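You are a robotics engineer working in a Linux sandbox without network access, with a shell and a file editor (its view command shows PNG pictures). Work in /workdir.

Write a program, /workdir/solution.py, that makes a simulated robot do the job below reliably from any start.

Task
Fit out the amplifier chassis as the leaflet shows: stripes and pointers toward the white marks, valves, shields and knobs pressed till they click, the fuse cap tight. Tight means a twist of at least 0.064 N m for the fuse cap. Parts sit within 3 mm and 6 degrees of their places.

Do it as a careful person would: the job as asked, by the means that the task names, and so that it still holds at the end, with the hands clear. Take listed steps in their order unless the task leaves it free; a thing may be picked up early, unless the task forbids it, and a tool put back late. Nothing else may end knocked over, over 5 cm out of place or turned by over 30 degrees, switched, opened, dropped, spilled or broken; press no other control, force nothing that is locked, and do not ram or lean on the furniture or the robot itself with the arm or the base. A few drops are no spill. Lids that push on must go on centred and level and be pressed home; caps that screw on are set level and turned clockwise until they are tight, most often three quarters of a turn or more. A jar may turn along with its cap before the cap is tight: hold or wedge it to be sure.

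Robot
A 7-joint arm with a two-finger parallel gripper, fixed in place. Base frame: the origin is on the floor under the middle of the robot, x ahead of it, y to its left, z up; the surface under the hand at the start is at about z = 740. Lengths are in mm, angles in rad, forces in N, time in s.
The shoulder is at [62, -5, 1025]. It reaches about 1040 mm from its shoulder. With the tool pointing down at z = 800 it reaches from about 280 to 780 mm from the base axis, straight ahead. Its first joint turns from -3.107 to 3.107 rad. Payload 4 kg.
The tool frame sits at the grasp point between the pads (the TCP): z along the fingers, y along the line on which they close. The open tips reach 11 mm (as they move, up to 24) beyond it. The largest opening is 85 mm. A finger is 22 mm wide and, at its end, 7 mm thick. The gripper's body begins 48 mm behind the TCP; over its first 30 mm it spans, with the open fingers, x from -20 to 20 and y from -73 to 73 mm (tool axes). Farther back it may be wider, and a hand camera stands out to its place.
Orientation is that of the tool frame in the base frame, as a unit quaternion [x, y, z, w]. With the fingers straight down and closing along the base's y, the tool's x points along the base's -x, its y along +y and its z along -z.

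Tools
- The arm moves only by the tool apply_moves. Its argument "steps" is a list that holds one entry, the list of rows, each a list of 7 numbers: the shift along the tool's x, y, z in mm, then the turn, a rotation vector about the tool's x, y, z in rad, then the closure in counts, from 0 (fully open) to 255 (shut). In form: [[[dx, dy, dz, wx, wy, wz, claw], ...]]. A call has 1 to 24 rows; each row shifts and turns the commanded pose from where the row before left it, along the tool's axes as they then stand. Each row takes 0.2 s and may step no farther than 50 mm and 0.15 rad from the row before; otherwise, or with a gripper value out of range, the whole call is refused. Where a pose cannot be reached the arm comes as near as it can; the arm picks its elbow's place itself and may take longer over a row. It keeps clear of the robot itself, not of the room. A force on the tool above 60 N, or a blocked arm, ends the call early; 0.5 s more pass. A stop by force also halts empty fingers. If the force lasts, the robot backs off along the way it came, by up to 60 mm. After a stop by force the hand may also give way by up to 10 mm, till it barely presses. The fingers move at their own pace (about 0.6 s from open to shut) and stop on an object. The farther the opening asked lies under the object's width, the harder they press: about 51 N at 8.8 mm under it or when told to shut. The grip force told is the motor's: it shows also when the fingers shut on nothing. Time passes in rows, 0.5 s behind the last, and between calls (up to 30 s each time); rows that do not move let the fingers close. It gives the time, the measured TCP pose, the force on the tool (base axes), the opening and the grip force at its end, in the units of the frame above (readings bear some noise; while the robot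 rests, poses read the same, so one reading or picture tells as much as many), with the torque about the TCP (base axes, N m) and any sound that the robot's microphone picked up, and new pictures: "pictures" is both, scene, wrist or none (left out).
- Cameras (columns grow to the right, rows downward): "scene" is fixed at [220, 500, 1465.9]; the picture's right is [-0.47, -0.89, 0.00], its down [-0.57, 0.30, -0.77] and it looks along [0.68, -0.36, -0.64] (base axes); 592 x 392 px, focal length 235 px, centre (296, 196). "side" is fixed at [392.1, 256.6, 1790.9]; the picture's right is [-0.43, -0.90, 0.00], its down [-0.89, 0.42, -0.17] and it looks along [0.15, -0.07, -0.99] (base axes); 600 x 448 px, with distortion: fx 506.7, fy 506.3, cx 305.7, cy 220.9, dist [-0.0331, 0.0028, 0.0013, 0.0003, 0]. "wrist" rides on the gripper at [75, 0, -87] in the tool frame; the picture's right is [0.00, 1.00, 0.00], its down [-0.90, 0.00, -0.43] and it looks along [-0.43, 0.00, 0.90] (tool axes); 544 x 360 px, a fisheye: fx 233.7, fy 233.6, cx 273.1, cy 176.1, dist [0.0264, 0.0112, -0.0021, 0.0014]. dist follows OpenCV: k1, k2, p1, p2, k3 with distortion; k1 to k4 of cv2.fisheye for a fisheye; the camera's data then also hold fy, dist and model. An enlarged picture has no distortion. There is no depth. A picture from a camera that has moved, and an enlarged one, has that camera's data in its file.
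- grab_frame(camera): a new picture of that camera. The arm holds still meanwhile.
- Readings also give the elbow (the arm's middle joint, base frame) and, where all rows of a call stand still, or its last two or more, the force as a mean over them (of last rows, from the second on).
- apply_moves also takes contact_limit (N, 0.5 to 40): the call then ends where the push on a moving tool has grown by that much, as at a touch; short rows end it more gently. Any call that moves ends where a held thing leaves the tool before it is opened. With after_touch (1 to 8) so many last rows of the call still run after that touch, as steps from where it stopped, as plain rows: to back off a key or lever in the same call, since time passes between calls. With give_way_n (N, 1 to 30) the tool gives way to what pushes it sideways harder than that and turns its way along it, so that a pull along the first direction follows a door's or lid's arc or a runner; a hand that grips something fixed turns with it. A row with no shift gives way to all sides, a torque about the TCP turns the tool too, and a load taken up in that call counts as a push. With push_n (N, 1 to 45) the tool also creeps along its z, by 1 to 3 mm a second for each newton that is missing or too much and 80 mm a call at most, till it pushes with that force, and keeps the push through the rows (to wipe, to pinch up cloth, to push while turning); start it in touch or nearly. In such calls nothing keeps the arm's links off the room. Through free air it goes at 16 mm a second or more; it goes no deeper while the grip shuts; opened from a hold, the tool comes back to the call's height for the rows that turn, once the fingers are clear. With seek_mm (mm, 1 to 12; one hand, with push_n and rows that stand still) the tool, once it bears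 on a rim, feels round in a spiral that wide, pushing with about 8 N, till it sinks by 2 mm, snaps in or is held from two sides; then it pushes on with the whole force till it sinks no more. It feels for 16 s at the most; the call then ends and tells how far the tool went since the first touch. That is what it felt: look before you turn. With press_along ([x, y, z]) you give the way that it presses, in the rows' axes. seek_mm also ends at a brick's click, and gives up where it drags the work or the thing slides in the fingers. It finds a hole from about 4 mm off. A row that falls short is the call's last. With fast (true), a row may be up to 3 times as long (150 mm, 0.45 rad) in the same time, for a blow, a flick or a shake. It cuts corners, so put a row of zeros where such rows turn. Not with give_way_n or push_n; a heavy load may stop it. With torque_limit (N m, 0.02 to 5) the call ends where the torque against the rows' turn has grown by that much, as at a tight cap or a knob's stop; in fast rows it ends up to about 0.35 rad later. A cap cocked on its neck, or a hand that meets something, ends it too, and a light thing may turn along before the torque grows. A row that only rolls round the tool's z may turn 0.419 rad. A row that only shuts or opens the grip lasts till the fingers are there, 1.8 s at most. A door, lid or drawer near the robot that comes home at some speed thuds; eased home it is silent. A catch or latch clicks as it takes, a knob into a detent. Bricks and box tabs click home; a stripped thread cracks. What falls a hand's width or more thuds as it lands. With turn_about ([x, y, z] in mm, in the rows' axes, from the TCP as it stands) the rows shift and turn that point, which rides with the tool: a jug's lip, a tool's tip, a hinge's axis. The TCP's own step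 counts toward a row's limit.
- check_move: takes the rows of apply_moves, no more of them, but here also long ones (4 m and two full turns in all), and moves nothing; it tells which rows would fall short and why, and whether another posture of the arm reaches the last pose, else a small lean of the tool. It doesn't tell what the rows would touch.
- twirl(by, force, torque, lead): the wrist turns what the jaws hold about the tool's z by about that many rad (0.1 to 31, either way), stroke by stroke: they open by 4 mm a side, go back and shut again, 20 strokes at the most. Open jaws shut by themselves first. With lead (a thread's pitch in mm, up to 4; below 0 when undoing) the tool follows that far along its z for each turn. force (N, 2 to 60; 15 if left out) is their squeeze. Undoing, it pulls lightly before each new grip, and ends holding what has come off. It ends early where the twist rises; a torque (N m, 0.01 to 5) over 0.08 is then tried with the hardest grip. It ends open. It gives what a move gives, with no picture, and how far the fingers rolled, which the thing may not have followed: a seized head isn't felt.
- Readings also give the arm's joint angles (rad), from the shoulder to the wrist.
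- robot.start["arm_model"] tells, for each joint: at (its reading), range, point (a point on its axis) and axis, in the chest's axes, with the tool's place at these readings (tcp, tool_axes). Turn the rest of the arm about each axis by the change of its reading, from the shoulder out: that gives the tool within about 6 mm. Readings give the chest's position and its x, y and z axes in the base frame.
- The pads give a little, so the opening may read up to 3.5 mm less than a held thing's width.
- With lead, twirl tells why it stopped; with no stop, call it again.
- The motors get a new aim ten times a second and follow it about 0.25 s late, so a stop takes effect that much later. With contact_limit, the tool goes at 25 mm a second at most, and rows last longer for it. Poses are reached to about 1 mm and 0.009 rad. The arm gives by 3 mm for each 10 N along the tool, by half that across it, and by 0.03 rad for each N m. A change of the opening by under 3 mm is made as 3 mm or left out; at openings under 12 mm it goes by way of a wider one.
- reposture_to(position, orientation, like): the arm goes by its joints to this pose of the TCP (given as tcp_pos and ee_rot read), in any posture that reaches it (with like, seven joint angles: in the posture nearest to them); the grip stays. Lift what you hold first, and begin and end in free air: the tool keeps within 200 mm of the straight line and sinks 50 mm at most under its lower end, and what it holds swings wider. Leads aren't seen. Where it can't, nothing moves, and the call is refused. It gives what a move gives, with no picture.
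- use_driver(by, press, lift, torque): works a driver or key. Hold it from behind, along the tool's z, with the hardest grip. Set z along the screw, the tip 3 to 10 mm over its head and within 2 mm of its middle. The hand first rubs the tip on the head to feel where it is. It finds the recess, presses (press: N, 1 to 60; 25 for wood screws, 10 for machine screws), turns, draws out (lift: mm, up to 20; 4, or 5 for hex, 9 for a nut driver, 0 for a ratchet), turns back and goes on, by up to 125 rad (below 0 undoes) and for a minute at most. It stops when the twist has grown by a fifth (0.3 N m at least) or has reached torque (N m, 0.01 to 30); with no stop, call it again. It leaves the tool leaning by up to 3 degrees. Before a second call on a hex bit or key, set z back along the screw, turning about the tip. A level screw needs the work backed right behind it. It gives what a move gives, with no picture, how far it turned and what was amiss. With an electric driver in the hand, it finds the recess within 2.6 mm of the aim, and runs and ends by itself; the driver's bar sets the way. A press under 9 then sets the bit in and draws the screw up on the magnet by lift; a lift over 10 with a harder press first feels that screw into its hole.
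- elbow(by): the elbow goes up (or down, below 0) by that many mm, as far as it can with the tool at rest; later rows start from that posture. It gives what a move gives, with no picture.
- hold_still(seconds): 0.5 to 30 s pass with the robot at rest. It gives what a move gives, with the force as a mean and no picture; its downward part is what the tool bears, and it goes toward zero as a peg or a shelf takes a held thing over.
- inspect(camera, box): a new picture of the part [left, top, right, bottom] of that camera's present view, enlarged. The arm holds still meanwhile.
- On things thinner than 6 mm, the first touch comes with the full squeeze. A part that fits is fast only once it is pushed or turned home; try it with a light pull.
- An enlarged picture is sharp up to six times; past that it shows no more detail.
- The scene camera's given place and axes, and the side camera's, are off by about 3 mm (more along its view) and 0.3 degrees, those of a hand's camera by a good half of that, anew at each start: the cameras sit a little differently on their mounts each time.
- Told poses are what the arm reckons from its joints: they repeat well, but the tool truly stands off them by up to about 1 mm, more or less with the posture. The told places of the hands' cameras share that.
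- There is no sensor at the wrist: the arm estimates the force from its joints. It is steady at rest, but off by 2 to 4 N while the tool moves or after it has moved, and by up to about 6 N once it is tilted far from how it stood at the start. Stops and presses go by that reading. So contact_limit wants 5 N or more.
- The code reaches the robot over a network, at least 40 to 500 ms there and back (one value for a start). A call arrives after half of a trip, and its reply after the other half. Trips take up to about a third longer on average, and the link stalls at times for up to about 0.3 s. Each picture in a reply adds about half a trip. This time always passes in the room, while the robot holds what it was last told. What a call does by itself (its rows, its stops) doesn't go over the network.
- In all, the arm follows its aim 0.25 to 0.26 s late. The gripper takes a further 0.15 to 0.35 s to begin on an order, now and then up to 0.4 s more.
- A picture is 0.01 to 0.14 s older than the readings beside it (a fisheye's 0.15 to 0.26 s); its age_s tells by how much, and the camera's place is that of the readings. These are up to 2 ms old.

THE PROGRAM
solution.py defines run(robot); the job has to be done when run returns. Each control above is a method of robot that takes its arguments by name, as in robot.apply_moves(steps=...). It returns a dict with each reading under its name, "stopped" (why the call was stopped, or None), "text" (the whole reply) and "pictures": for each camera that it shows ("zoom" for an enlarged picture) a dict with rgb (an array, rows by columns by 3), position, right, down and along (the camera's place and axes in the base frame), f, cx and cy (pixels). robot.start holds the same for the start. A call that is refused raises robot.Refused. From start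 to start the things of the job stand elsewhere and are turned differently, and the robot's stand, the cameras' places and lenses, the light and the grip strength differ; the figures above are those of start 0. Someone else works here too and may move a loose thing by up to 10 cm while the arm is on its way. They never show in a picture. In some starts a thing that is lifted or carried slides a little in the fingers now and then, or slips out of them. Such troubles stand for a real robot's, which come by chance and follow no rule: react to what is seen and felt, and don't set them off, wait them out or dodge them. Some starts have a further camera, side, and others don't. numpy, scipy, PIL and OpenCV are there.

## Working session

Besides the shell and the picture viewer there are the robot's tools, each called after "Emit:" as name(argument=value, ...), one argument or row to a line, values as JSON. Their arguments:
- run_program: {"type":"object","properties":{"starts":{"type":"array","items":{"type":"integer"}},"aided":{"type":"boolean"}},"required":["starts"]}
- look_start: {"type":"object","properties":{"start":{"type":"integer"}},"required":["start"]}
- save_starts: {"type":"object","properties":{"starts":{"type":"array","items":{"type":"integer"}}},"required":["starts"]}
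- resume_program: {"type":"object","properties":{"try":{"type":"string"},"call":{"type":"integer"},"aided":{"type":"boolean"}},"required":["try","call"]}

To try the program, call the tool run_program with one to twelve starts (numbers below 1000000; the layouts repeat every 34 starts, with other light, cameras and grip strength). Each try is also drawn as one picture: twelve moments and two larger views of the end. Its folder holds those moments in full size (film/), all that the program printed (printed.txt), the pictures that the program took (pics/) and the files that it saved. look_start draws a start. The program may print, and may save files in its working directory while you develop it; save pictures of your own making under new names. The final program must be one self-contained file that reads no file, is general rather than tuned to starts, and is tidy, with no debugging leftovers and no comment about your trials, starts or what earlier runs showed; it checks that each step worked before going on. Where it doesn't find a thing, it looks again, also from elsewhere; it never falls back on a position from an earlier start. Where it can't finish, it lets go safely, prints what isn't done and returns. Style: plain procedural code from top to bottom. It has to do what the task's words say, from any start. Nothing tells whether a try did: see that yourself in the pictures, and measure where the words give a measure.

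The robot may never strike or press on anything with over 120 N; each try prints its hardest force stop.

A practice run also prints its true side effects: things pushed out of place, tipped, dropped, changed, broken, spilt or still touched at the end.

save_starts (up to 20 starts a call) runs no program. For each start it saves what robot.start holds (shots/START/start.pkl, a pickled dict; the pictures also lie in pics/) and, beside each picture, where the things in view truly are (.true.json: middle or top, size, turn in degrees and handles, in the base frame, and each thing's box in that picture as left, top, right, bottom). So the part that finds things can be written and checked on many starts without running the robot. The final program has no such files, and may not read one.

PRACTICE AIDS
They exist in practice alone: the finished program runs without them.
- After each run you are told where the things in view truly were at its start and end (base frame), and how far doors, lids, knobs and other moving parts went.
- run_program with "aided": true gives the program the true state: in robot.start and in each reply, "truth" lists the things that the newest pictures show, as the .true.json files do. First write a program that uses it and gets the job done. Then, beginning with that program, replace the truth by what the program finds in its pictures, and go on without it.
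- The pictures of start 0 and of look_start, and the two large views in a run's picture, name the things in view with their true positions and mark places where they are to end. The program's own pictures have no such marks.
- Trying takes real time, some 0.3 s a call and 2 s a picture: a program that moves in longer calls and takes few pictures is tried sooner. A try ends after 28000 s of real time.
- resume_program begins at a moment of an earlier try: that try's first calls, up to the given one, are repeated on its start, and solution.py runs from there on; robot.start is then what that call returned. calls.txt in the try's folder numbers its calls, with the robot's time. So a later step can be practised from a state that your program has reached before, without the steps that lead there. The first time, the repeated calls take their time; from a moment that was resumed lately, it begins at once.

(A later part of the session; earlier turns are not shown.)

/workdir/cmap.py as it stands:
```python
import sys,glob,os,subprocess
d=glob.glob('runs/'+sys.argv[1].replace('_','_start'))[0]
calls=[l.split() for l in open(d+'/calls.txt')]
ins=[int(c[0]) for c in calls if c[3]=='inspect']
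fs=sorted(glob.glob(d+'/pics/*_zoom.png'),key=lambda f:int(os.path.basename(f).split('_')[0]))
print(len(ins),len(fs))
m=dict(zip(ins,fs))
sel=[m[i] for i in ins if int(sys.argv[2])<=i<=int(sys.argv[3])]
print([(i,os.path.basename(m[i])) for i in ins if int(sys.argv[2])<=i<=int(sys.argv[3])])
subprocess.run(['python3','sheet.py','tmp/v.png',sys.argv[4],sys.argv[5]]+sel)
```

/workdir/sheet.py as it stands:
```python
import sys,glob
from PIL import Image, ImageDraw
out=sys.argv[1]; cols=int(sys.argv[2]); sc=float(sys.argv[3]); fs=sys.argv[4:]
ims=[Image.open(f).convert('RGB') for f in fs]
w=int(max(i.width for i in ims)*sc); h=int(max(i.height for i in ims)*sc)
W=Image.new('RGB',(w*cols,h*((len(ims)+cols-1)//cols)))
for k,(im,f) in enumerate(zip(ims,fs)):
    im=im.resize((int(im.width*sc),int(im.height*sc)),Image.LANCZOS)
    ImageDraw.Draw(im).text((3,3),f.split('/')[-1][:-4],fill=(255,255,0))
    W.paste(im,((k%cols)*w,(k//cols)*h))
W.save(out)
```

Emit:
run_program(
  starts=[286,287,288,289,290,291,292,293],
  aided=false,
)

```text
start 286: the program ran to its end; ended at 1510 s after 676 calls; force stops 0; side effects: none; picture: runs/033_start286/film.png
truly, at the start (base frame, mm): amplifier chassis middle [600.0, -14.0, 789.0], turned -90.0 degrees; cartridge fuse middle [528.0, -253.0, 764.0], turned -94.0 degrees; power valve middle [610.0, 242.0, 793.0], turned -90.0 degrees; power valve middle [678.0, 308.0, 793.0], turned -90.0 degrees; rectifier valve middle [678.0, 242.0, 800.0], turned -90.0 degrees; preamp valve middle [610.0, 308.0, 783.0], turned -90.0 degrees; valve shield middle [668.0, -338.0, 761.0], turned -110.0 degrees; preamp valve middle [542.0, 308.0, 783.0], turned -90.0 degrees; valve shield middle [726.0, -347.0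, 758.0], turned 0.0 degrees; preamp valve middle [565.0, 170.0, 750.0], turned -92.0 degrees; valve shield middle [580.0, -292.0, 761.0], turned -98.0 degrees; pointer knob middle [587.0, -239.0, 758.0], turned 165.0 degrees; pointer knob middle [461.0, -321.0, 748.0], turned 162.0 degrees; fuse cap middle [466.0, -259.0, 749.0], turned -96.0 degrees; valve rack middle [610.0, 275.0, 750.0], turned -90.0 degrees; amplifier leaflet middle [862.0, 22.0, 873.0], turned -94.0 degrees
truly, at the end (base frame, mm): amplifier chassis middle [600.0, -14.0, 789.0], turned -90.0 degrees; power valve middle [642.0, 49.0, 831.0], turned -90.0 degrees; power valve middle [642.0, -12.0, 831.0], turned -90.0 degrees; rectifier valve middle [642.0, -75.0, 839.0], turned -90.0 degrees; preamp valve middle [565.0, 65.0, 818.0], turned -172.0 degrees; valve shield middle [565.0, 65.0, 819.0], turned 75.0 degrees; preamp valve middle [564.0, 122.0, 818.0], turned 165.0 degrees; valve shield middle [564.0, 121.0, 819.0], turned -118.0 degrees; preamp valve middle [564.0, 9.0, 818.0], turned 58.0 degrees; valve shield middle [565.0, 9.0, 819.0], turned -134.0 degrees; pointer knob middle [562.0, -105.0, 798.0], turned -89.0 degrees; pointer knob middle [562.0, -51.0, 798.0], turned -90.0 degrees; fuse cap middle [566.0, -158.0, 813.0], turned 130.0 degrees; amplifier leaflet middle [862.0, 22.0, 873.0], turned -94.0 degrees; shield board middle [605.0, -292.0, 749.0], turned -94.0 degrees; valve rack middle [610.0, 275.0, 750.0], turned -90.0 degrees

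start 287: the program ran to its end; ended at 2112 s after 1032 calls; force stops 0; side effects: none; picture: runs/033_start287/film.png
truly, at the start (base frame, mm): amplifier chassis middle [648.0, 67.0, 789.0], turned -170.0 degrees; power valve middle [710.0, 342.0, 793.0], turned -93.0 degrees; power valve middle [707.0, 270.0, 755.0], turned 26.0 degrees; rectifier valve middle [778.0, 339.0, 800.0], turned -93.0 degrees; preamp valve middle [758.0, 263.0, 750.0], turned -16.0 degrees; valve shield middle [654.0, -175.0, 761.0], turned 31.0 degrees; preamp valve middle [645.0, 412.0, 783.0], turned -93.0 degrees; valve shield middle [516.0, -182.0, 754.0], turned -13.0 degrees; preamp valve middle [655.0, 276.0, 750.0], turned -40.0 degrees; valve shield middle [670.0, -118.0, 761.0], turned 36.0 degrees; pointer knob middle [812.0, -168.0, 758.0], turned -39.0 degrees; pointer knob middle [680.0, -253.0, 753.0], turned 177.0 degrees; fuse cap middle [727.0, -216.0, 757.0], turned -43.0 degrees
truly, at the end (base frame, mm): amplifier chassis middle [648.0, 67.0, 789.0], turned -170.0 degrees; cartridge fuse middle [502.0, 77.0, 802.0], turned -170.0 degrees; power valve middle [717.0, 37.0, 831.0], turned -170.0 degrees; power valve middle [657.0, 26.0, 831.0], turned -170.0 degrees; rectifier valve middle [595.0, 16.0, 839.0], turned -170.0 degrees; preamp valve middle [666.0, 106.0, 818.0], turned -154.0 degrees; valve shield middle [776.0, 124.0, 819.0], turned -63.0 degrees; preamp valve middle [721.0, 115.0, 818.0], turned 105.0 degrees; valve shield middle [666.0, 105.0, 819.0], turned 114.0 degrees; preamp valve middle [776.0, 125.0, 818.0], turned -48.0 degrees; valve shield middle [721.0, 115.0, 819.0], turned 44.0 degrees; pointer knob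 middle [606.0, 99.0, 798.0], turned -171.0 degrees; pointer knob middle [553.0, 90.0, 798.0], turned -170.0 degrees; fuse cap middle [687.0, -47.0, 57.0], turned -17.0 degrees; valve rack middle [712.0, 375.0, 750.0], turned -93.0 degrees; shield board middle [709.0, -177.0, 749.0], turned -92.0 degrees
Trying again: the preamp does not sit right.
Trying again: the cap is no longer where it was.
Trying again: the cap does not sit right.
Not done: the cap at (143, -35) on the chassis.

start 288: the program ran to its end; ended at 1530 s after 752 calls; force stops 0; side effects: none; picture: runs/033_start288/film.png
truly, at the start (base frame, mm): amplifier chassis middle [586.0, 200.0, 789.0], turned -90.0 degrees; power valve middle [610.0, 442.0, 793.0], turned -90.0 degrees; power valve middle [678.0, 508.0, 793.0], turned -90.0 degrees; rectifier valve middle [678.0, 442.0, 800.0], turned -90.0 degrees; preamp valve middle [610.0, 508.0, 783.0], turned -90.0 degrees; valve shield middle [656.0, 1.0, 757.0], turned 58.0 degrees; preamp valve middle [542.0, 508.0, 783.0], turned -90.0 degrees; valve shield middle [715.0, 4.0, 754.0], turned 76.0 degrees; preamp valve middle [542.0, 442.0, 783.0], turned -90.0 degrees; valve shield middle [641.0, -239.0, 754.0], turned 89.0 degrees; pointer knob middle [597.0, -42.0, 758.0], turned 153.0 degrees; pointer knob middle [701.0, -115.0, 758.0], turned -93.0 degrees; fuse cap middle [618.0, -87.0, 757.0], turned -175.0 degrees
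truly, at the end (base frame, mm): amplifier chassis middle [586.0, 200.0, 789.0], turned -90.0 degrees; power valve middle [627.0, 202.0, 831.0], turned -90.0 degrees; power valve middle [628.0, 263.0, 831.0], turned -90.0 degrees; rectifier valve middle [628.0, 139.0, 839.0], turned -90.0 degrees; preamp valve middle [551.0, 281.0, 818.0], turned -78.0 degrees; valve shield middle [551.0, 280.0, 819.0], turned -89.0 degrees; preamp valve middle [550.0, 225.0, 818.0], turned 172.0 degrees; valve shield middle [551.0, 224.0, 819.0], turned -16.0 degrees; preamp valve middle [552.0, 336.0, 818.0], turned -173.0 degrees; valve shield middle [551.0, 336.0, 819.0], turned -164.0 degrees; pointer knob middle [548.0, 110.0, 798.0], turned -89.0 degrees; pointer knob middle [548.0, 164.0, 798.0], turned -89.0 degrees; fuse cap middle [551.0, 57.0, 813.0], turned 154.0 degrees; shield board middle [610.0, -85.0, 749.0], turned -90.0 degrees; amplifier leaflet middle [861.0, 192.0, 873.0], turned -88.0 degrees; valve rack middle [610.0, 475.0, 750.0], turned -90.0 degrees
Trying again: the shield did not stay where it was put.
Trying again: the knob is no longer where it was.

start 289: the program ran to its end; ended at 1292 s after 663 calls; force stops 0; side effects: none; picture: runs/033_start289/film.png
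truly, at the start (base frame, mm): amplifier chassis middle [588.0, 98.0, 789.0], turned -96.0 degrees; cartridge fuse middle [530.0, -152.0, 764.0], turned -90.0 degrees; power valve middle [610.0, 342.0, 793.0], turned -90.0 degrees; power valve middle [678.0, 408.0, 793.0], turned -90.0 degrees; rectifier valve middle [678.0, 342.0, 800.0], turned -90.0 degrees; preamp valve middle [610.0, 408.0, 783.0], turned -90.0 degrees; valve shield middle [500.0, -361.0, 754.0], turned -123.0 degrees; preamp valve middle [542.0, 408.0, 783.0], turned -90.0 degrees; valve shield middle [695.0, -218.0, 780.0], turned -90.0 degrees; preamp valve middle [542.0, 342.0, 783.0], turned -90.0 degrees; valve shield middle [539.0, -324.0, 754.0], turned -144.0 degrees; pointer knob middle [654.0, -159.0, 758.0], turned -21.0 degrees; pointer knob middle [605.0, -150.0, 758.0], turned -105.0 degrees; fuse cap middle [561.0, -171.0, 757.0], turned 12.0 degrees; valve rack middle [610.0, 375.0, 750.0], turned -90.0 degrees; amplifier leaflet middle [853.0, 225.0, 873.0], turned -91.0 degrees
truly, at the end (base frame, mm): amplifier chassis middle [588.0, 98.0, 789.0], turned -96.0 degrees; power valve middle [629.0, 96.0, 831.0], turned -96.0 degrees; power valve middle [636.0, 156.0, 831.0], turned -96.0 degrees; rectifier valve middle [623.0, 33.0, 838.0], turned -96.0 degrees; preamp valve middle [556.0, 126.0, 818.0], turned -100.0 degrees; valve shield middle [568.0, 237.0, 819.0], turned 174.0 degrees; preamp valve middle [562.0, 181.0, 818.0], turned 160.0 degrees; valve shield middle [556.0, 126.0, 819.0], turned 159.0 degrees; valve shield middle [562.0, 181.0, 819.0], turned -36.0 degrees; pointer knob middle [540.0, 13.0, 798.0], turned -96.0 degrees; pointer knob middle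 [546.0, 66.0, 798.0], turned -96.0 degrees; fuse cap middle [538.0, -40.0, 813.0], turned -61.0 degrees; shield board middle [610.0, -185.0, 749.0], turned -90.0 degrees; amplifier leaflet middle [853.0, 225.0, 873.0], turned -91.0 degrees; valve rack middle [610.0, 375.0, 750.0], turned -90.0 degrees
Trying again: the shield is no longer where it was.

start 290: the program ran to its end; ended at 2415 s after 1146 calls; force stops 0; side effects: none; picture: runs/033_start290/film.png
truly, at the start (base frame, mm): amplifier chassis middle [640.0, 55.0, 789.0], turned 90.0 degrees; cartridge fuse middle [720.0, 302.0, 764.0], turned 90.0 degrees; power valve middle [698.0, -139.0, 755.0], turned 79.0 degrees; power valve middle [572.0, -258.0, 793.0], turned 90.0 degrees; rectifier valve middle [572.0, -192.0, 800.0], turned 90.0 degrees; preamp valve middle [640.0, -258.0, 783.0], turned 90.0 degrees; valve shield middle [529.0, 258.0, 759.0], turned -90.0 degrees; preamp valve middle [646.0, -151.0, 759.0], turned -29.0 degrees; valve shield middle [767.0, 300.0, 758.0], turned 0.0 degrees; preamp valve middle [708.0, -192.0, 783.0], turned 90.0 degrees; valve shield middle [608.0, 277.0, 761.0], turned -80.0 degrees; pointer knob middle [655.0, 305.0, 758.0], turned -149.0 degrees; pointer knob middle [608.0, 359.0, 758.0], turned -172.0 degrees; fuse cap middle [728.0, 412.0, 749.0], turned 39.0 degrees; amplifier leaflet middle [390.0, 101.0, 873.0], turned 89.0 degrees; shield board middle [640.0, 335.0, 749.0], turned 90.0 degrees
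truly, at the end (base frame, mm): amplifier chassis middle [640.0, 55.0, 789.0], turned 90.0 degrees; cartridge fuse middle [675.0, 198.0, 802.0], turned 90.0 degrees; power valve middle [598.0, 53.0, 831.0], turned 90.0 degrees; power valve middle [598.0, -8.0, 831.0], turned 90.0 degrees; rectifier valve middle [534.0, 118.0, 783.0], turned 93.0 degrees; preamp valve middle [675.0, -81.0, 818.0], turned -155.0 degrees; valve shield middle [675.0, -25.0, 819.0], turned -92.0 degrees; preamp valve middle [675.0, 32.0, 818.0], turned 6.0 degrees; valve shield middle [675.0, 31.0, 819.0], turned 89.0 degrees; preamp valve middle [675.0, -25.0, 818.0], turned 87.0 degrees; valve shield middle [675.0, -81.0, 819.0], turned -137.0 degrees; pointer knob middle [678.0, 91.0, 798.0], turned 89.0 degrees; pointer knob middle [678.0, 145.0, 798.0], turned 90.0 degrees; fuse cap middle [675.0, 198.0, 813.0], turned -46.0 degrees; shield board middle [640.0, 335.0, 749.0], turned 90.0 degrees; amplifier leaflet middle [390.0, 101.0, 873.0], turned 89.0 degrees
Trying again: the rectifier does not sit right.
Trying again: the fingers did not close on the preamp as planned.
Trying again: the fingers did not close on the preamp as planned.
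Not done: the rectifier at (61, 42) on the chassis.

start 291: the program ran to its end; ended at 1615 s after 782 calls; force stops 0; side effects: none; picture: runs/033_start291/film.png
truly, at the start (base frame, mm): amplifier chassis middle [601.0, -10.0, 789.0], turned -90.0 degrees; cartridge fuse middle [530.0, -252.0, 764.0], turned -90.0 degrees; power valve middle [610.0, 242.0, 793.0], turned -90.0 degrees; power valve middle [678.0, 308.0, 793.0], turned -90.0 degrees; rectifier valve middle [678.0, 242.0, 800.0], turned -90.0 degrees; preamp valve middle [610.0, 308.0, 783.0], turned -90.0 degrees; valve shield middle [693.0, -230.0, 761.0], turned 75.0 degrees; preamp valve middle [542.0, 308.0, 783.0], turned -90.0 degrees; valve shield middle [758.0, -233.0, 754.0], turned -125.0 degrees; preamp valve middle [606.0, 197.0, 750.0], turned -82.0 degrees; valve shield middle [624.0, -299.0, 761.0], turned -124.0 degrees; pointer knob middle [639.0, -198.0, 748.0], turned -99.0 degrees; pointer knob middle [480.0, -328.0, 750.0], turned -42.0 degrees; fuse cap middle [682.0, -340.0, 757.0], turned 30.0 degrees; shield board middle [610.0, -285.0, 749.0], turned -90.0 degrees; amplifier leaflet middle [863.0, -7.0, 873.0], turned -92.0 degrees
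truly, at the end (base frame, mm): amplifier chassis middle [602.0, -10.0, 789.0], turned -90.0 degrees; power valve middle [643.0, -8.0, 831.0], turned -90.0 degrees; power valve middle [644.0, 53.0, 831.0], turned -90.0 degrees; rectifier valve middle [644.0, -71.0, 839.0], turned -90.0 degrees; preamp valve middle [566.0, 126.0, 818.0], turned -176.0 degrees; valve shield middle [566.0, 70.0, 819.0], turned -92.0 degrees; preamp valve middle [567.0, 70.0, 818.0], turned -160.0 degrees; valve shield middle [567.0, 14.0, 819.0], turned 138.0 degrees; preamp valve middle [567.0, 14.0, 818.0], turned -58.0 degrees; valve shield middle [566.0, 126.0, 819.0], turned 102.0 degrees; pointer knob middle [563.0, -46.0, 798.0], turned -90.0 degrees; pointer knob middle [563.0, -100.0, 798.0], turned -90.0 degrees; fuse cap middle [567.0, -153.0, 813.0], turned 40.0 degrees; amplifier leaflet middle [863.0, -7.0, 873.0], turned -92.0 degrees; shield board middle [610.0, -285.0, 749.0], turned -90.0 degrees; valve rack middle [610.0, 275.0, 750.0], turned -90.0 degrees
Trying again: the hand met something on its way to the shield.
Trying again: the shield is no longer where it was.
Trying again: the shield slipped out of the fingers.
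Trying again: the fingers did not close on the knob as planned.

start 292: the program ran to its end; ended at 2787 s after 1289 calls; force stops 0; side effects: none; picture: runs/033_start292/film.png
truly, at the start (base frame, mm): amplifier chassis middle [592.0, 202.0, 789.0], turned -104.0 degrees; cartridge fuse middle [530.0, -52.0, 764.0], turned -90.0 degrees; power valve middle [610.0, 442.0, 793.0], turned -90.0 degrees; power valve middle [678.0, 508.0, 793.0], turned -90.0 degrees; rectifier valve middle [678.0, 442.0, 800.0], turned -90.0 degrees; preamp valve middle [610.0, 508.0, 783.0], turned -90.0 degrees; valve shield middle [708.0, -10.0, 759.0], turned 90.0 degrees; preamp valve middle [542.0, 508.0, 783.0], turned -90.0 degrees; valve shield middle [391.0, -28.0, 754.0], turned 159.0 degrees; preamp valve middle [542.0, 442.0, 783.0], turned -90.0 degrees; valve shield middle [510.0, -135.0, 761.0], turned 172.0 degrees; pointer knob middle [573.0, -49.0, 758.0], turned -161.0 degrees; pointer knob middle [577.0, -120.0, 758.0], turned -60.0 degrees; fuse cap middle [644.0, -49.0, 757.0], turned 0.0 degrees
truly, at the end (base frame, mm): amplifier chassis middle [592.0, 202.0, 789.0], turned -104.0 degrees; cartridge fuse middle [377.0, 271.0, 756.0], turned -58.0 degrees; power valve middle [632.0, 194.0, 831.0], turned -104.0 degrees; power valve middle [647.0, 253.0, 831.0], turned -104.0 degrees; rectifier valve middle [618.0, 133.0, 839.0], turned -104.0 degrees; preamp valve middle [564.0, 234.0, 818.0], turned 164.0 degrees; valve shield middle [564.0, 234.0, 819.0], turned -110.0 degrees; preamp valve middle [577.0, 288.0, 818.0], turned 173.0 degrees; valve shield middle [577.0, 288.0, 819.0], turned -105.0 degrees; preamp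 valve middle [591.0, 342.0, 818.0], turned 156.0 degrees; valve shield middle [591.0, 342.0, 819.0], turned -168.0 degrees; pointer knob middle [546.0, 176.0, 798.0], turned -104.0 degrees; pointer knob middle [533.0, 124.0, 798.0], turned -103.0 degrees; fuse cap middle [644.0, -49.0, 757.0], turned 0.0 degrees; shield board middle [610.0, -85.0, 749.0], turned -90.0 degrees; amplifier leaflet middle [870.0, 237.0, 873.0], turned -91.0 degrees
Trying again: the shield is no longer where it was.
Trying again: the fuse would not go into its seat.
Not done: the fuse at (143, -35) on the chassis.
Not done: the cap at (143, -35) on the chassis.

start 293: the program ran to its end; ended at 1415 s after 736 calls; force stops 0; side effects: none; picture: runs/033_start293/film.png
truly, at the start (base frame, mm): amplifier chassis middle [660.0, -55.0, 789.0], turned -90.0 degrees; power valve middle [660.0, 192.0, 793.0], turned -90.0 degrees; power valve middle [728.0, 258.0, 793.0], turned -90.0 degrees; rectifier valve middle [728.0, 192.0, 800.0], turned -90.0 degrees; preamp valve middle [660.0, 258.0, 783.0], turned -90.0 degrees; valve shield middle [679.0, -359.0, 761.0], turned -81.0 degrees; preamp valve middle [592.0, 258.0, 783.0], turned -90.0 degrees; valve shield middle [628.0, -370.0, 761.0], turned -130.0 degrees; preamp valve middle [658.0, 126.0, 750.0], turned -90.0 degrees; valve shield middle [756.0, -349.0, 761.0], turned -24.0 degrees; pointer knob middle [582.0, -255.0, 753.0], turned 111.0 degrees; pointer knob middle [645.0, -292.0, 758.0], turned 18.0 degrees; fuse cap middle [719.0, -422.0, 749.0], turned -3.0 degrees; shield board middle [660.0, -335.0, 749.0], turned -90.0 degrees
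truly, at the end (base frame, mm): amplifier chassis middle [660.0, -55.0, 789.0], turned -90.0 degrees; power valve middle [701.0, -53.0, 831.0], turned -90.0 degrees; power valve middle [702.0, 8.0, 831.0], turned -90.0 degrees; rectifier valve middle [702.0, -116.0, 838.0], turned -90.0 degrees; preamp valve middle [625.0, 25.0, 818.0], turned -176.0 degrees; valve shield middle [625.0, 81.0, 819.0], turned -45.0 degrees; preamp valve middle [625.0, 81.0, 818.0], turned -105.0 degrees; valve shield middle [625.0, 25.0, 819.0], turned 90.0 degrees; preamp valve middle [625.0, -31.0, 818.0], turned 82.0 degrees; valve shield middle [625.0, -31.0, 819.0], turned -107.0 degrees; pointer knob middle [621.0, -91.0, 798.0], turned -90.0 degrees; pointer knob middle [621.0, -145.0, 798.0], turned -90.0 degrees; fuse cap middle [625.0, -198.0, 813.0], turned 26.0 degrees; shield board middle [660.0, -335.0, 749.0], turned -90.0 degrees; amplifier leaflet middle [898.0, 51.0, 873.0], turned -91.0 degrees; valve rack middle [660.0, 225.0, 750.0], turned -90.0 degrees
Trying again: the shield slipped out of the fingers.
```

```bash
cd /workdir && md5sum solution.py
for s in 287 290 292; do echo == $s; awk '{printf "%s", substr($4,1,1)=="a"?"a":substr($4,1,1)=="r"?"r":substr($4,1,1)=="i"?"I":"T"; if ($1%100==0) print " " $1, $2}' runs/033_start$s/calls.txt; echo; done
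```

```text
3e9c01298faa594b249a64e44adcf241  solution.py
== 287
arIrIrIrIrIIIrIrIrrIIIrIrIrIIIrIrIrIrIrrIrIrrIrrrIrrrIrrrrIrIrrrIrIrIrrrIrrrrIrrIrIrrrrIrrrrIrIrrIrr 100 230.6
IrIrrIrrIrIrrIrIrIrIrrIrIrIrrIrrIrIrrIrrrrIrIrrIrIrIrrIrIrIrrIrIrIrrIrIaarrrIaaaaaaarrIIaaaaaaaaaaaa 200 434.6
aarIaaaaaaarrIIaaaaaaaaaaaaaaarrrrrIaaaaaaarrrrrrIaaaaarrIrrIrrIrrrrIaarIaaaaaaarrIIaaaaaaaaaaaaaaar 300 600.2
rrrIaaaaarrrrrIIaaaaaaaaaaaaaaarrIaaaaaaarrrIIaaaaaaaaaaaaaarrIaaaaaaarrrIaaaaarrIrrIrIaarrrIaaaaaar 400 793.5
rrIIaaaaaaaaIaIIaaaaaaaaaaaaaaaarIrrIrIaarrIrIrIrIrIrrrrIrrrrIarrrrIaaaaaarrIaaaaarIrrIrrIaarrIaaaaa 500 1013.7
aarrrIIaaaaaaaaaaaarrrrIaaaaaaarrrrIIaaaaaaaaaaaaarrrIaaaaaaarrrrrIaaaaarIrrrIrIaarIaaaaarrIIaaaaaaa 600 1198.3
aaaaaaaaaarrrIaaaaarrrrrIaaaaarIrrIrIaarIaaaaaaarrIIaaaaaaaaaaaaaaaarrIaaaaarrrIIaaaaaaaaarIrIrIaarr 700 1374.2
rIrIrrIrIrrIrIaarIrIrrIrrrrIrIrrIrIarIaaaaaaarrrIIaaaaaaaarIrIrIaarrIrIrIrIrIrIrIrIrIrIrrIrrIrIrIrIr 800 1587.7
rIrIrrIrIrIrIrIrIrrIrIrIrIrrIrIrIrIrIrIrIrrIrrIrIrrIrIrIrIrrIrrrIrIrIrIrIrIrrIrIrIrIrIrIrIrIrIrrIrrr 900 1849.0
rIrIrIrrrrIrrrIrrIrrIrIrIrIrIrIrrIrIrIrIrIrrrrIrrIrrIrrIrIrIrrIrrIaarIaaaaaaarrrIIaaaaaaaaaaaaarrrrI 1000 2069.7
aaaaaaarrrrrIIaaaaaaaaaaaaaa
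== 290
arIrIrIrIrIIIrIrIrrIIIrIrIrIIIrIrIrIrrIrIrIrrrIrIrIrIrIrrrIrIrrrIrrIrrrrIrrrIrIrrrIrrrrIrIrIrIrIrIrI 100 216.1
rIrIrrIrrrrIrIrrIrrIrrIrrIrIrrIrrIrIrIrrIrrIrIrrIrrIrrIrrrrIrIaarrrIaaaaaaarrIIaaaaaaaaaaaIaaaarIrIr 200 405.2
rrIaarIrrIrIrIrIrIrIrIrIrIrIrIrIrrIrrrrIrrrrIrIrIrIrIrIrIrIrIrIrIrIrrIrrIrIrIrIrrIrIrrIrrrrrIrIrIrIr 300 669.2
rIrIrIrIrrIrIrrIrIrIrIrIrIrrIrIrrrIrIrIrIrIrrIrrIrrrrIrrrrIrIrIrrIrIrIrIrrrIrIrrrrIrrIrrIrrrIrIarIaa 400 914.7
aaaaarrrIIaaaaaaaaaaaaaarraaaaaaaaaaarIrIrIrrIrIrIrIrIrIrrIarIaaaaaaarrrIaaaaarIrIrIaarIaaaaaaarrrIa 500 1106.7
aaaarIrIrIaarIaaaaaarrrIIaaaaaaaaaaaaaaarrIaaaaaaarrrrIIaaaaaaaaaaaaarrIaaaaaaarrIIaaaaaaaaaaaaarrrr 600 1285.6
IaaaaaaaaarIrrIrIaarIrrrrIrIrrIrIrrIrIarrIaaaaaaarrrrIaaaaarrIrrIrIaarrrrrrIaaaaaaaaarIrrrrIrIaarIrI 700 1519.7
rIrIrIrIrrIarrIaaaaarrrrIIaaaaaaaaaaaaarrrIaaaaaaarrrIaaaaarrIrIrIrrIrIaarIaaaaaaarrrrIIaaaaaaaaaIaI 800 1752.6
IaaaaaaaaaaaaaaaaaarrrIaaaaaaarrrIaaaaarrrIrrIrIaarIaaaaaarrrIIaaaaaaaaaaaaaaaarrrIaaaaaaarrrrrrIaaa 900 1958.7
aarrIrrrrIrIaarIaaaaaaarrrrrrIIaaaaaaaaaaaaaaaaaarrrrIaaaaaaarIIaaaaaaaaarIrIrrrIrIrrrrIrrrrrIaaraaa 1000 2142.1
aaaaaaaarIrrIrIrrIrIrrIrIarIaaaaaaarrrrrrIIaaaaaaaarIrIrrrIarIaaaaaTaaaarrrIaaaaaaarrrIIaaaaaaaaaaaa 1100 2373.9
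aaarrIaaaaaaarrrIIaaaaaaaaaaaaaa
== 292
arIrIrIrIrIIIrIrIrIIIrrIrIrIIIrIrIrIrIrrrIrrIrrIrrrrIrrrrIrIrrIrrIrIrrrrIrrrIrrrrIrIrrIrIrIrrIrIrIrr 100 245.5
rrIrrrrIrIrIrIrrIrIrrIrrrrIrIrIrIrIrrIrIrrIrrIrIrIrIrIrIrIrIrIrIrrIaarrrIaaaaaaarrIIaaaaaaaaaaaaaarr 200 458.4
IaaaaaaarrrIIaaaaaaaaaaaaaarrIaaaaaaarrrIIaaaaaaaaaaaaaarrIaaaaaaarrIIaaaaaaaaaaaaarIaaaaaaarrIIaaaa 300 606.7
aaaaaaaaarrIaaaaaaarrrIIaaaaaaaaaaaaarrrIaaaaaarrrrIIaaaaaaaaaaaaaaaarrIaaaaaaarrrrrrIIaaaaaaaaaaaaa 400 778.7
rrrIrIrrIrIrIrIaarIrIrIrIrIrIrIarrrIaaaaaaarrrrrrrIIaaaaaaaaaaaaaaaarrrIaaaaaaarIIaaaaaaaaaaIaIIaaaa 500 962.4
aaaaaaIaIIaaaaaaaaaIarraaaarIrIrrrIrIrrIrIrIrIrrrrIarIrIrIrrIrIrrIrIrIrIrIrIrrIrIrIrrIrrrrIarIrIrIrI 600 1173.4
rIrrIrIrIrrIrIrrrIrrIrIrIrIrIrIrrIrIrIrIrIrIrIrrIrrIrIrrrrIrrrIrrIrrIrIrIrIrIrIrIrrIrIrIrrIrIrIrIrIr 700 1416.6
IrIrrIrIrIrIrrIrIrIrrIrIrrIrIrIrrIrrIrIrrIrrrrIrIrIrrIrrIrrrIrIrrIrIrrIrIrIrIrrIrIrrrIrIrIrrIrrIrrIr 800 1651.6
IrIrIrIrrIrIrrIrrIrrIrIrIrIrIrIrrIrIrIrIrIrIrIrIrrIrrIrrIrIrrrrIrrIrrrIrrIrrIrrrrIrIrrIrIrrIrIrrIrIr 900 1912.1
IrIrrIrIrrrrIrrIrrrrIrrIrIrIrrIrrIrrrrIrrIrIrrIrrIrrIrrrrIrrIrrrrIrIrIrIrIrrrrIrrrrIrrrIrrrIrIrIrIrr 1000 2150.2
rrIrrrrIrrIrIrIrrIrrrrIrrrrIrIrIrrIrrIrIrIrIrIrrIrIrIrIrIrIrIrIrIrIrrIrIrIrrIrIrIrrIrrIrIrIrrrrIrrrr 1100 2405.6
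IrIrrIrIrrrIrIrrIrrIrIrIrrrrIrrrrIrIrrrIrIrIrrrrIrrIrrIrIrIrIrIrIrrIrIrrIrIrIrrIrrIrIrrIrIrIrIrIrrIr 1200 2635.1
IrrIrIrIrrIrIrIrIrrIrrIaarrIaaaaaaarrIIaaaaaaaaaaaaaaaarrrIaaaaaarrrIIaaaaaaaaaaaaaa
```

View /workdir/runs/033_start290/film.png

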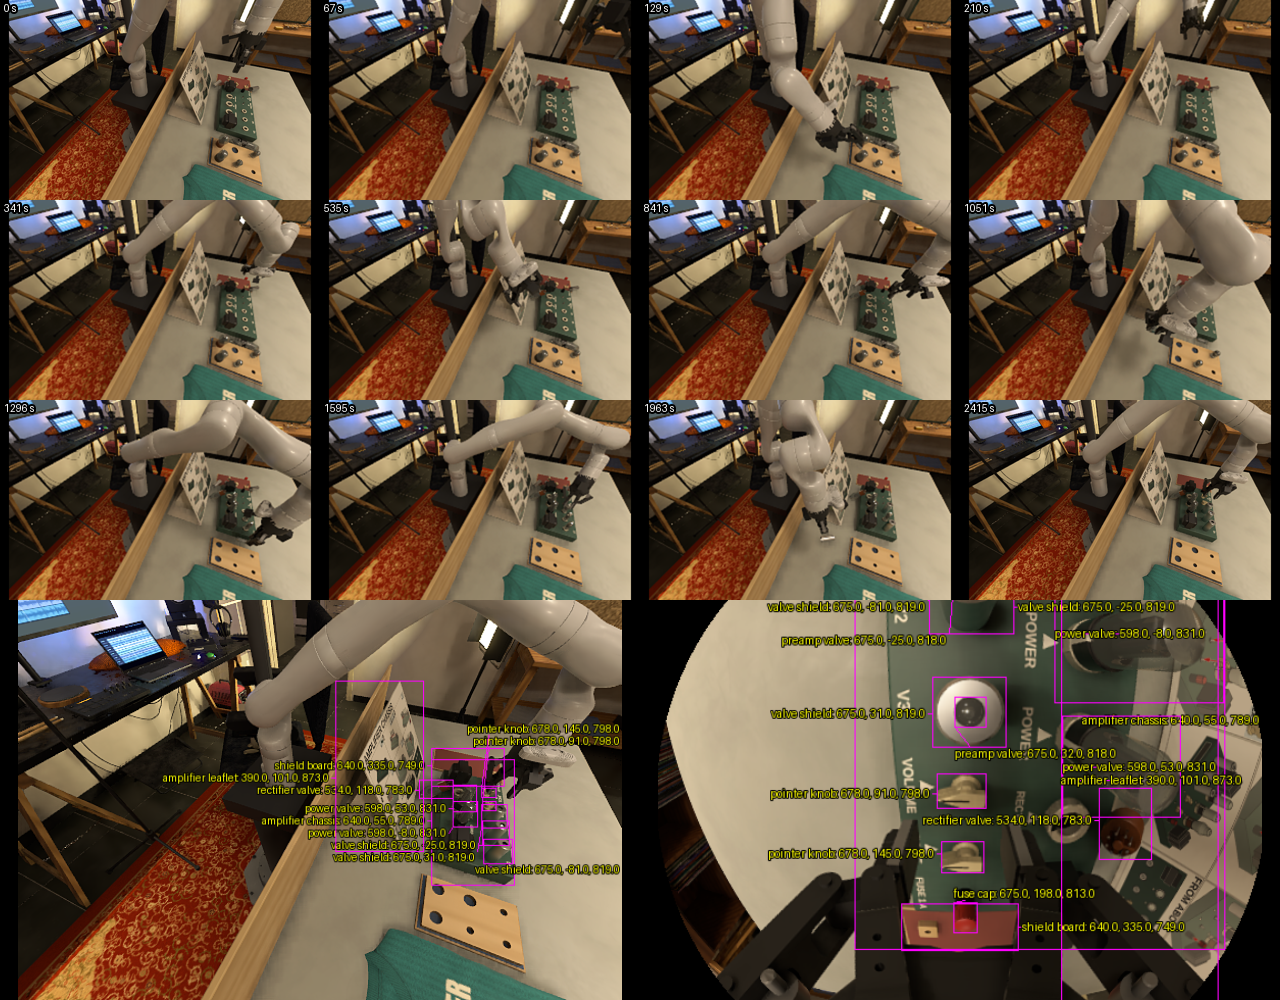

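```bash
cd /workdir && python3 cmap.py 033_290 160 232 6 0.5; sed -n 176,205p runs/033_start290/calls.txt | tr '\n' ';'
```

```text
267 267
[(160, '192_zoom.png'), (162, '194_zoom.png'), (168, '201_zoom.png'), (178, '212_zoom.png'), (179, '213_zoom.png'), (191, '225_zoom.png'), (197, '232_zoom.png'), (199, '234_zoom.png'), (203, '238_zoom.png'), (207, '242_zoom.png'), (210, '246_zoom.png'), (212, '248_zoom.png'), (214, '250_zoom.png'), (216, '252_zoom.png'), (218, '254_zoom.png'), (220, '257_zoom.png'), (222, '259_zoom.png'), (224, '261_zoom.png'), (226, '263_zoom.png'), (228, '265_zoom.png'), (230, '268_zoom.png'), (232, '270_zoom.png')]
176 376.7 s reposture_to;177 378.8 s reposture_to;178 378.9 s inspect;179 379.2 s inspect;180 380.7 s apply_moves;181 381.7 s apply_moves;182 382.5 s apply_moves;183 384.4 s apply_moves;184 385.6 s apply_moves;185 386.8 s apply_moves;186 387.9 s apply_moves;187 389.1 s apply_moves;188 390.3 s apply_moves;189 391.5 s apply_moves;190 392.6 s apply_moves;191 392.9 s inspect;192 395.2 s apply_moves;193 396.6 s apply_moves;194 397.6 s apply_moves;195 398.4 s apply_moves;196 400.1 s reposture_to;197 400.1 s inspect;198 403.9 s reposture_to;199 403.9 s inspect;200 405.2 s reposture_to;201 409.3 s reposture_to;202 413.3 s reposture_to;203 413.4 s inspect;204 415.2 s apply_moves;205 416.6 s apply_moves;
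```

View /workdir/tmp/v.png

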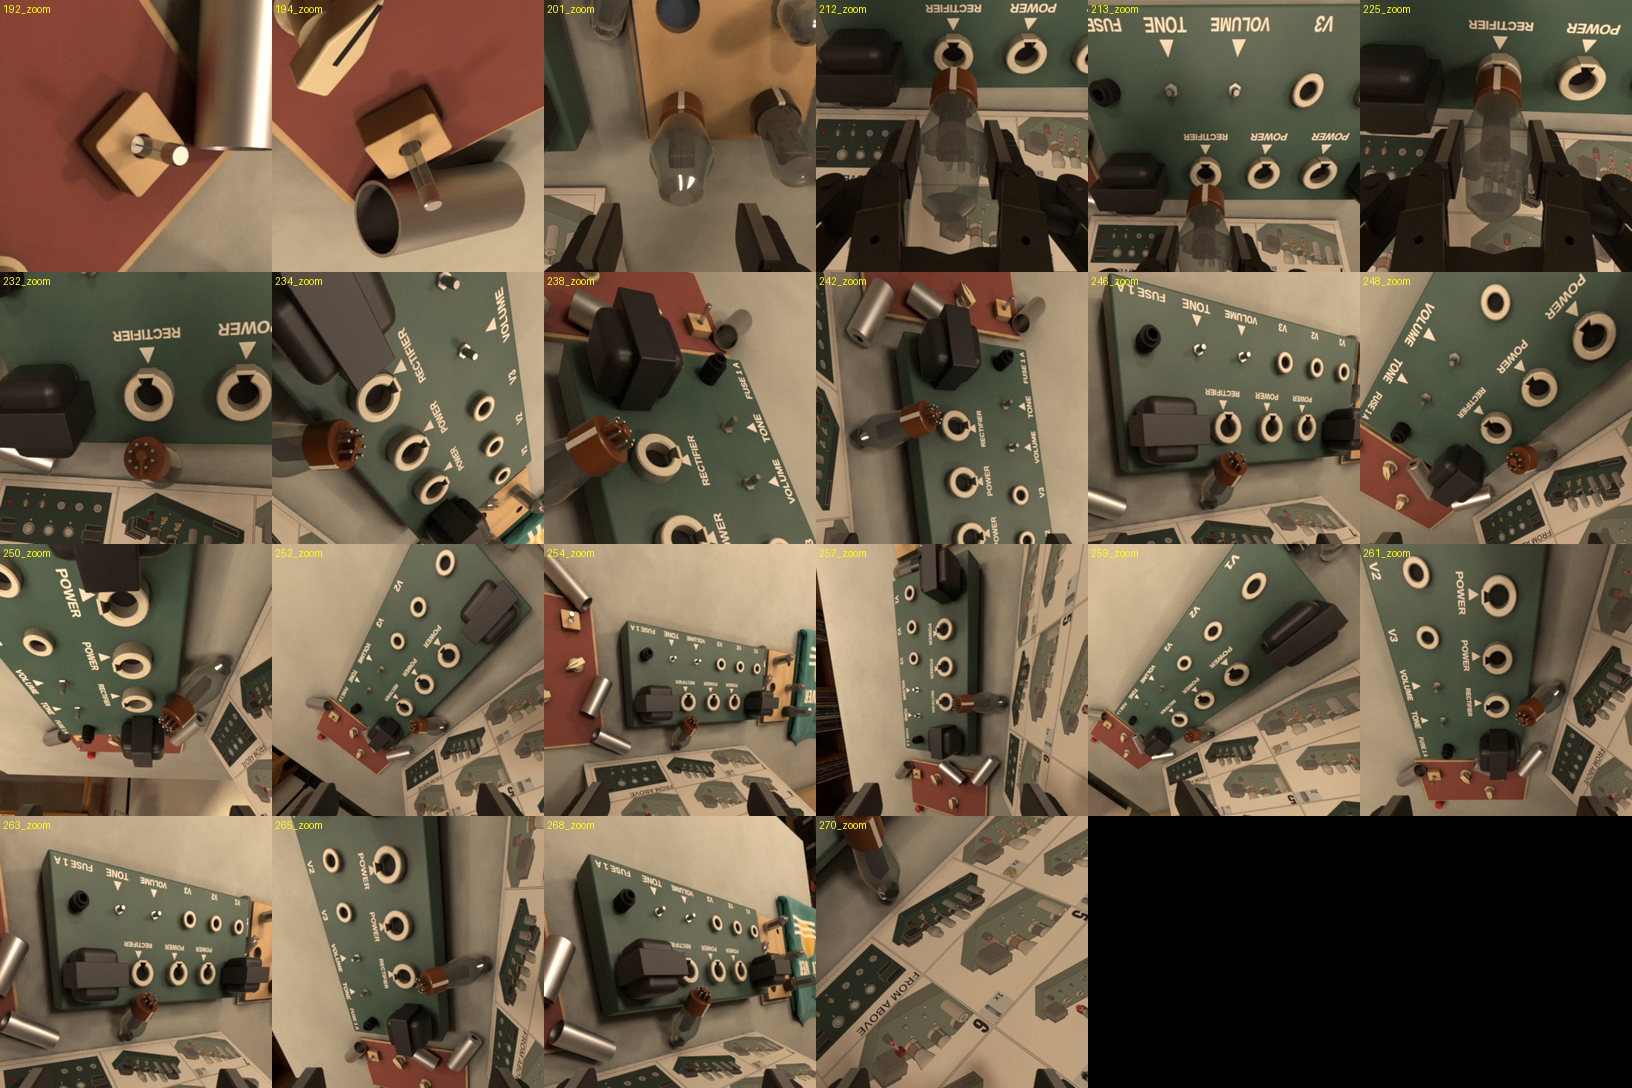

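```bash
cd /workdir && python3 sheet.py tmp/w.png 2 1.5 runs/033_start290/pics/212_zoom.png runs/033_start290/pics/225_zoom.png && python3 cmap.py 033_287 672 790 7 0.42; sed -n 734,762p runs/033_start287/calls.txt | tr '\n' ';'
```

```text
251 251
[(680, '739_zoom.png'), (681, '740_zoom.png'), (692, '752_zoom.png'), (694, '754_zoom.png'), (696, '756_zoom.png'), (702, '762_zoom.png'), (704, '764_zoom.png'), (707, '767_zoom.png'), (709, '769_zoom.png'), (712, '772_zoom.png'), (714, '774_zoom.png'), (718, '778_zoom.png'), (720, '780_zoom.png'), (723, '783_zoom.png'), (728, '789_zoom.png'), (730, '791_zoom.png'), (733, '794_zoom.png'), (735, '796_zoom.png'), (738, '799_zoom.png'), (749, '810_zoom.png'), (750, '811_zoom.png'), (760, '821_zoom.png'), (762, '823_zoom.png'), (764, '825_zoom.png'), (769, '831_zoom.png'), (771, '833_zoom.png'), (773, '835_zoom.png'), (775, '837_zoom.png'), (777, '839_zoom.png'), (779, '841_zoom.png'), (781, '843_zoom.png'), (783, '845_zoom.png'), (785, '847_zoom.png'), (787, '849_zoom.png'), (790, '852_zoom.png')]
734 1450.5 s reposture_to;735 1450.6 s inspect;736 1454.5 s apply_moves;737 1457.9 s reposture_to;738 1458.1 s inspect;739 1459.2 s apply_moves;740 1461.2 s apply_moves;741 1462.2 s apply_moves;742 1463.2 s apply_moves;743 1464.8 s apply_moves;744 1466.0 s apply_moves;745 1467.4 s apply_moves;746 1469.2 s reposture_to;747 1477.5 s reposture_to;748 1480.0 s reposture_to;749 1480.1 s inspect;750 1480.5 s inspect;751 1482.3 s apply_moves;752 1483.3 s apply_moves;753 1484.2 s apply_moves;754 1486.7 s apply_moves;755 1488.0 s apply_moves;756 1489.4 s apply_moves;757 1490.2 s apply_moves;758 1491.1 s apply_moves;759 1493.5 s reposture_to;760 1493.6 s inspect;761 1497.2 s reposture_to;762 1497.4 s inspect;
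```

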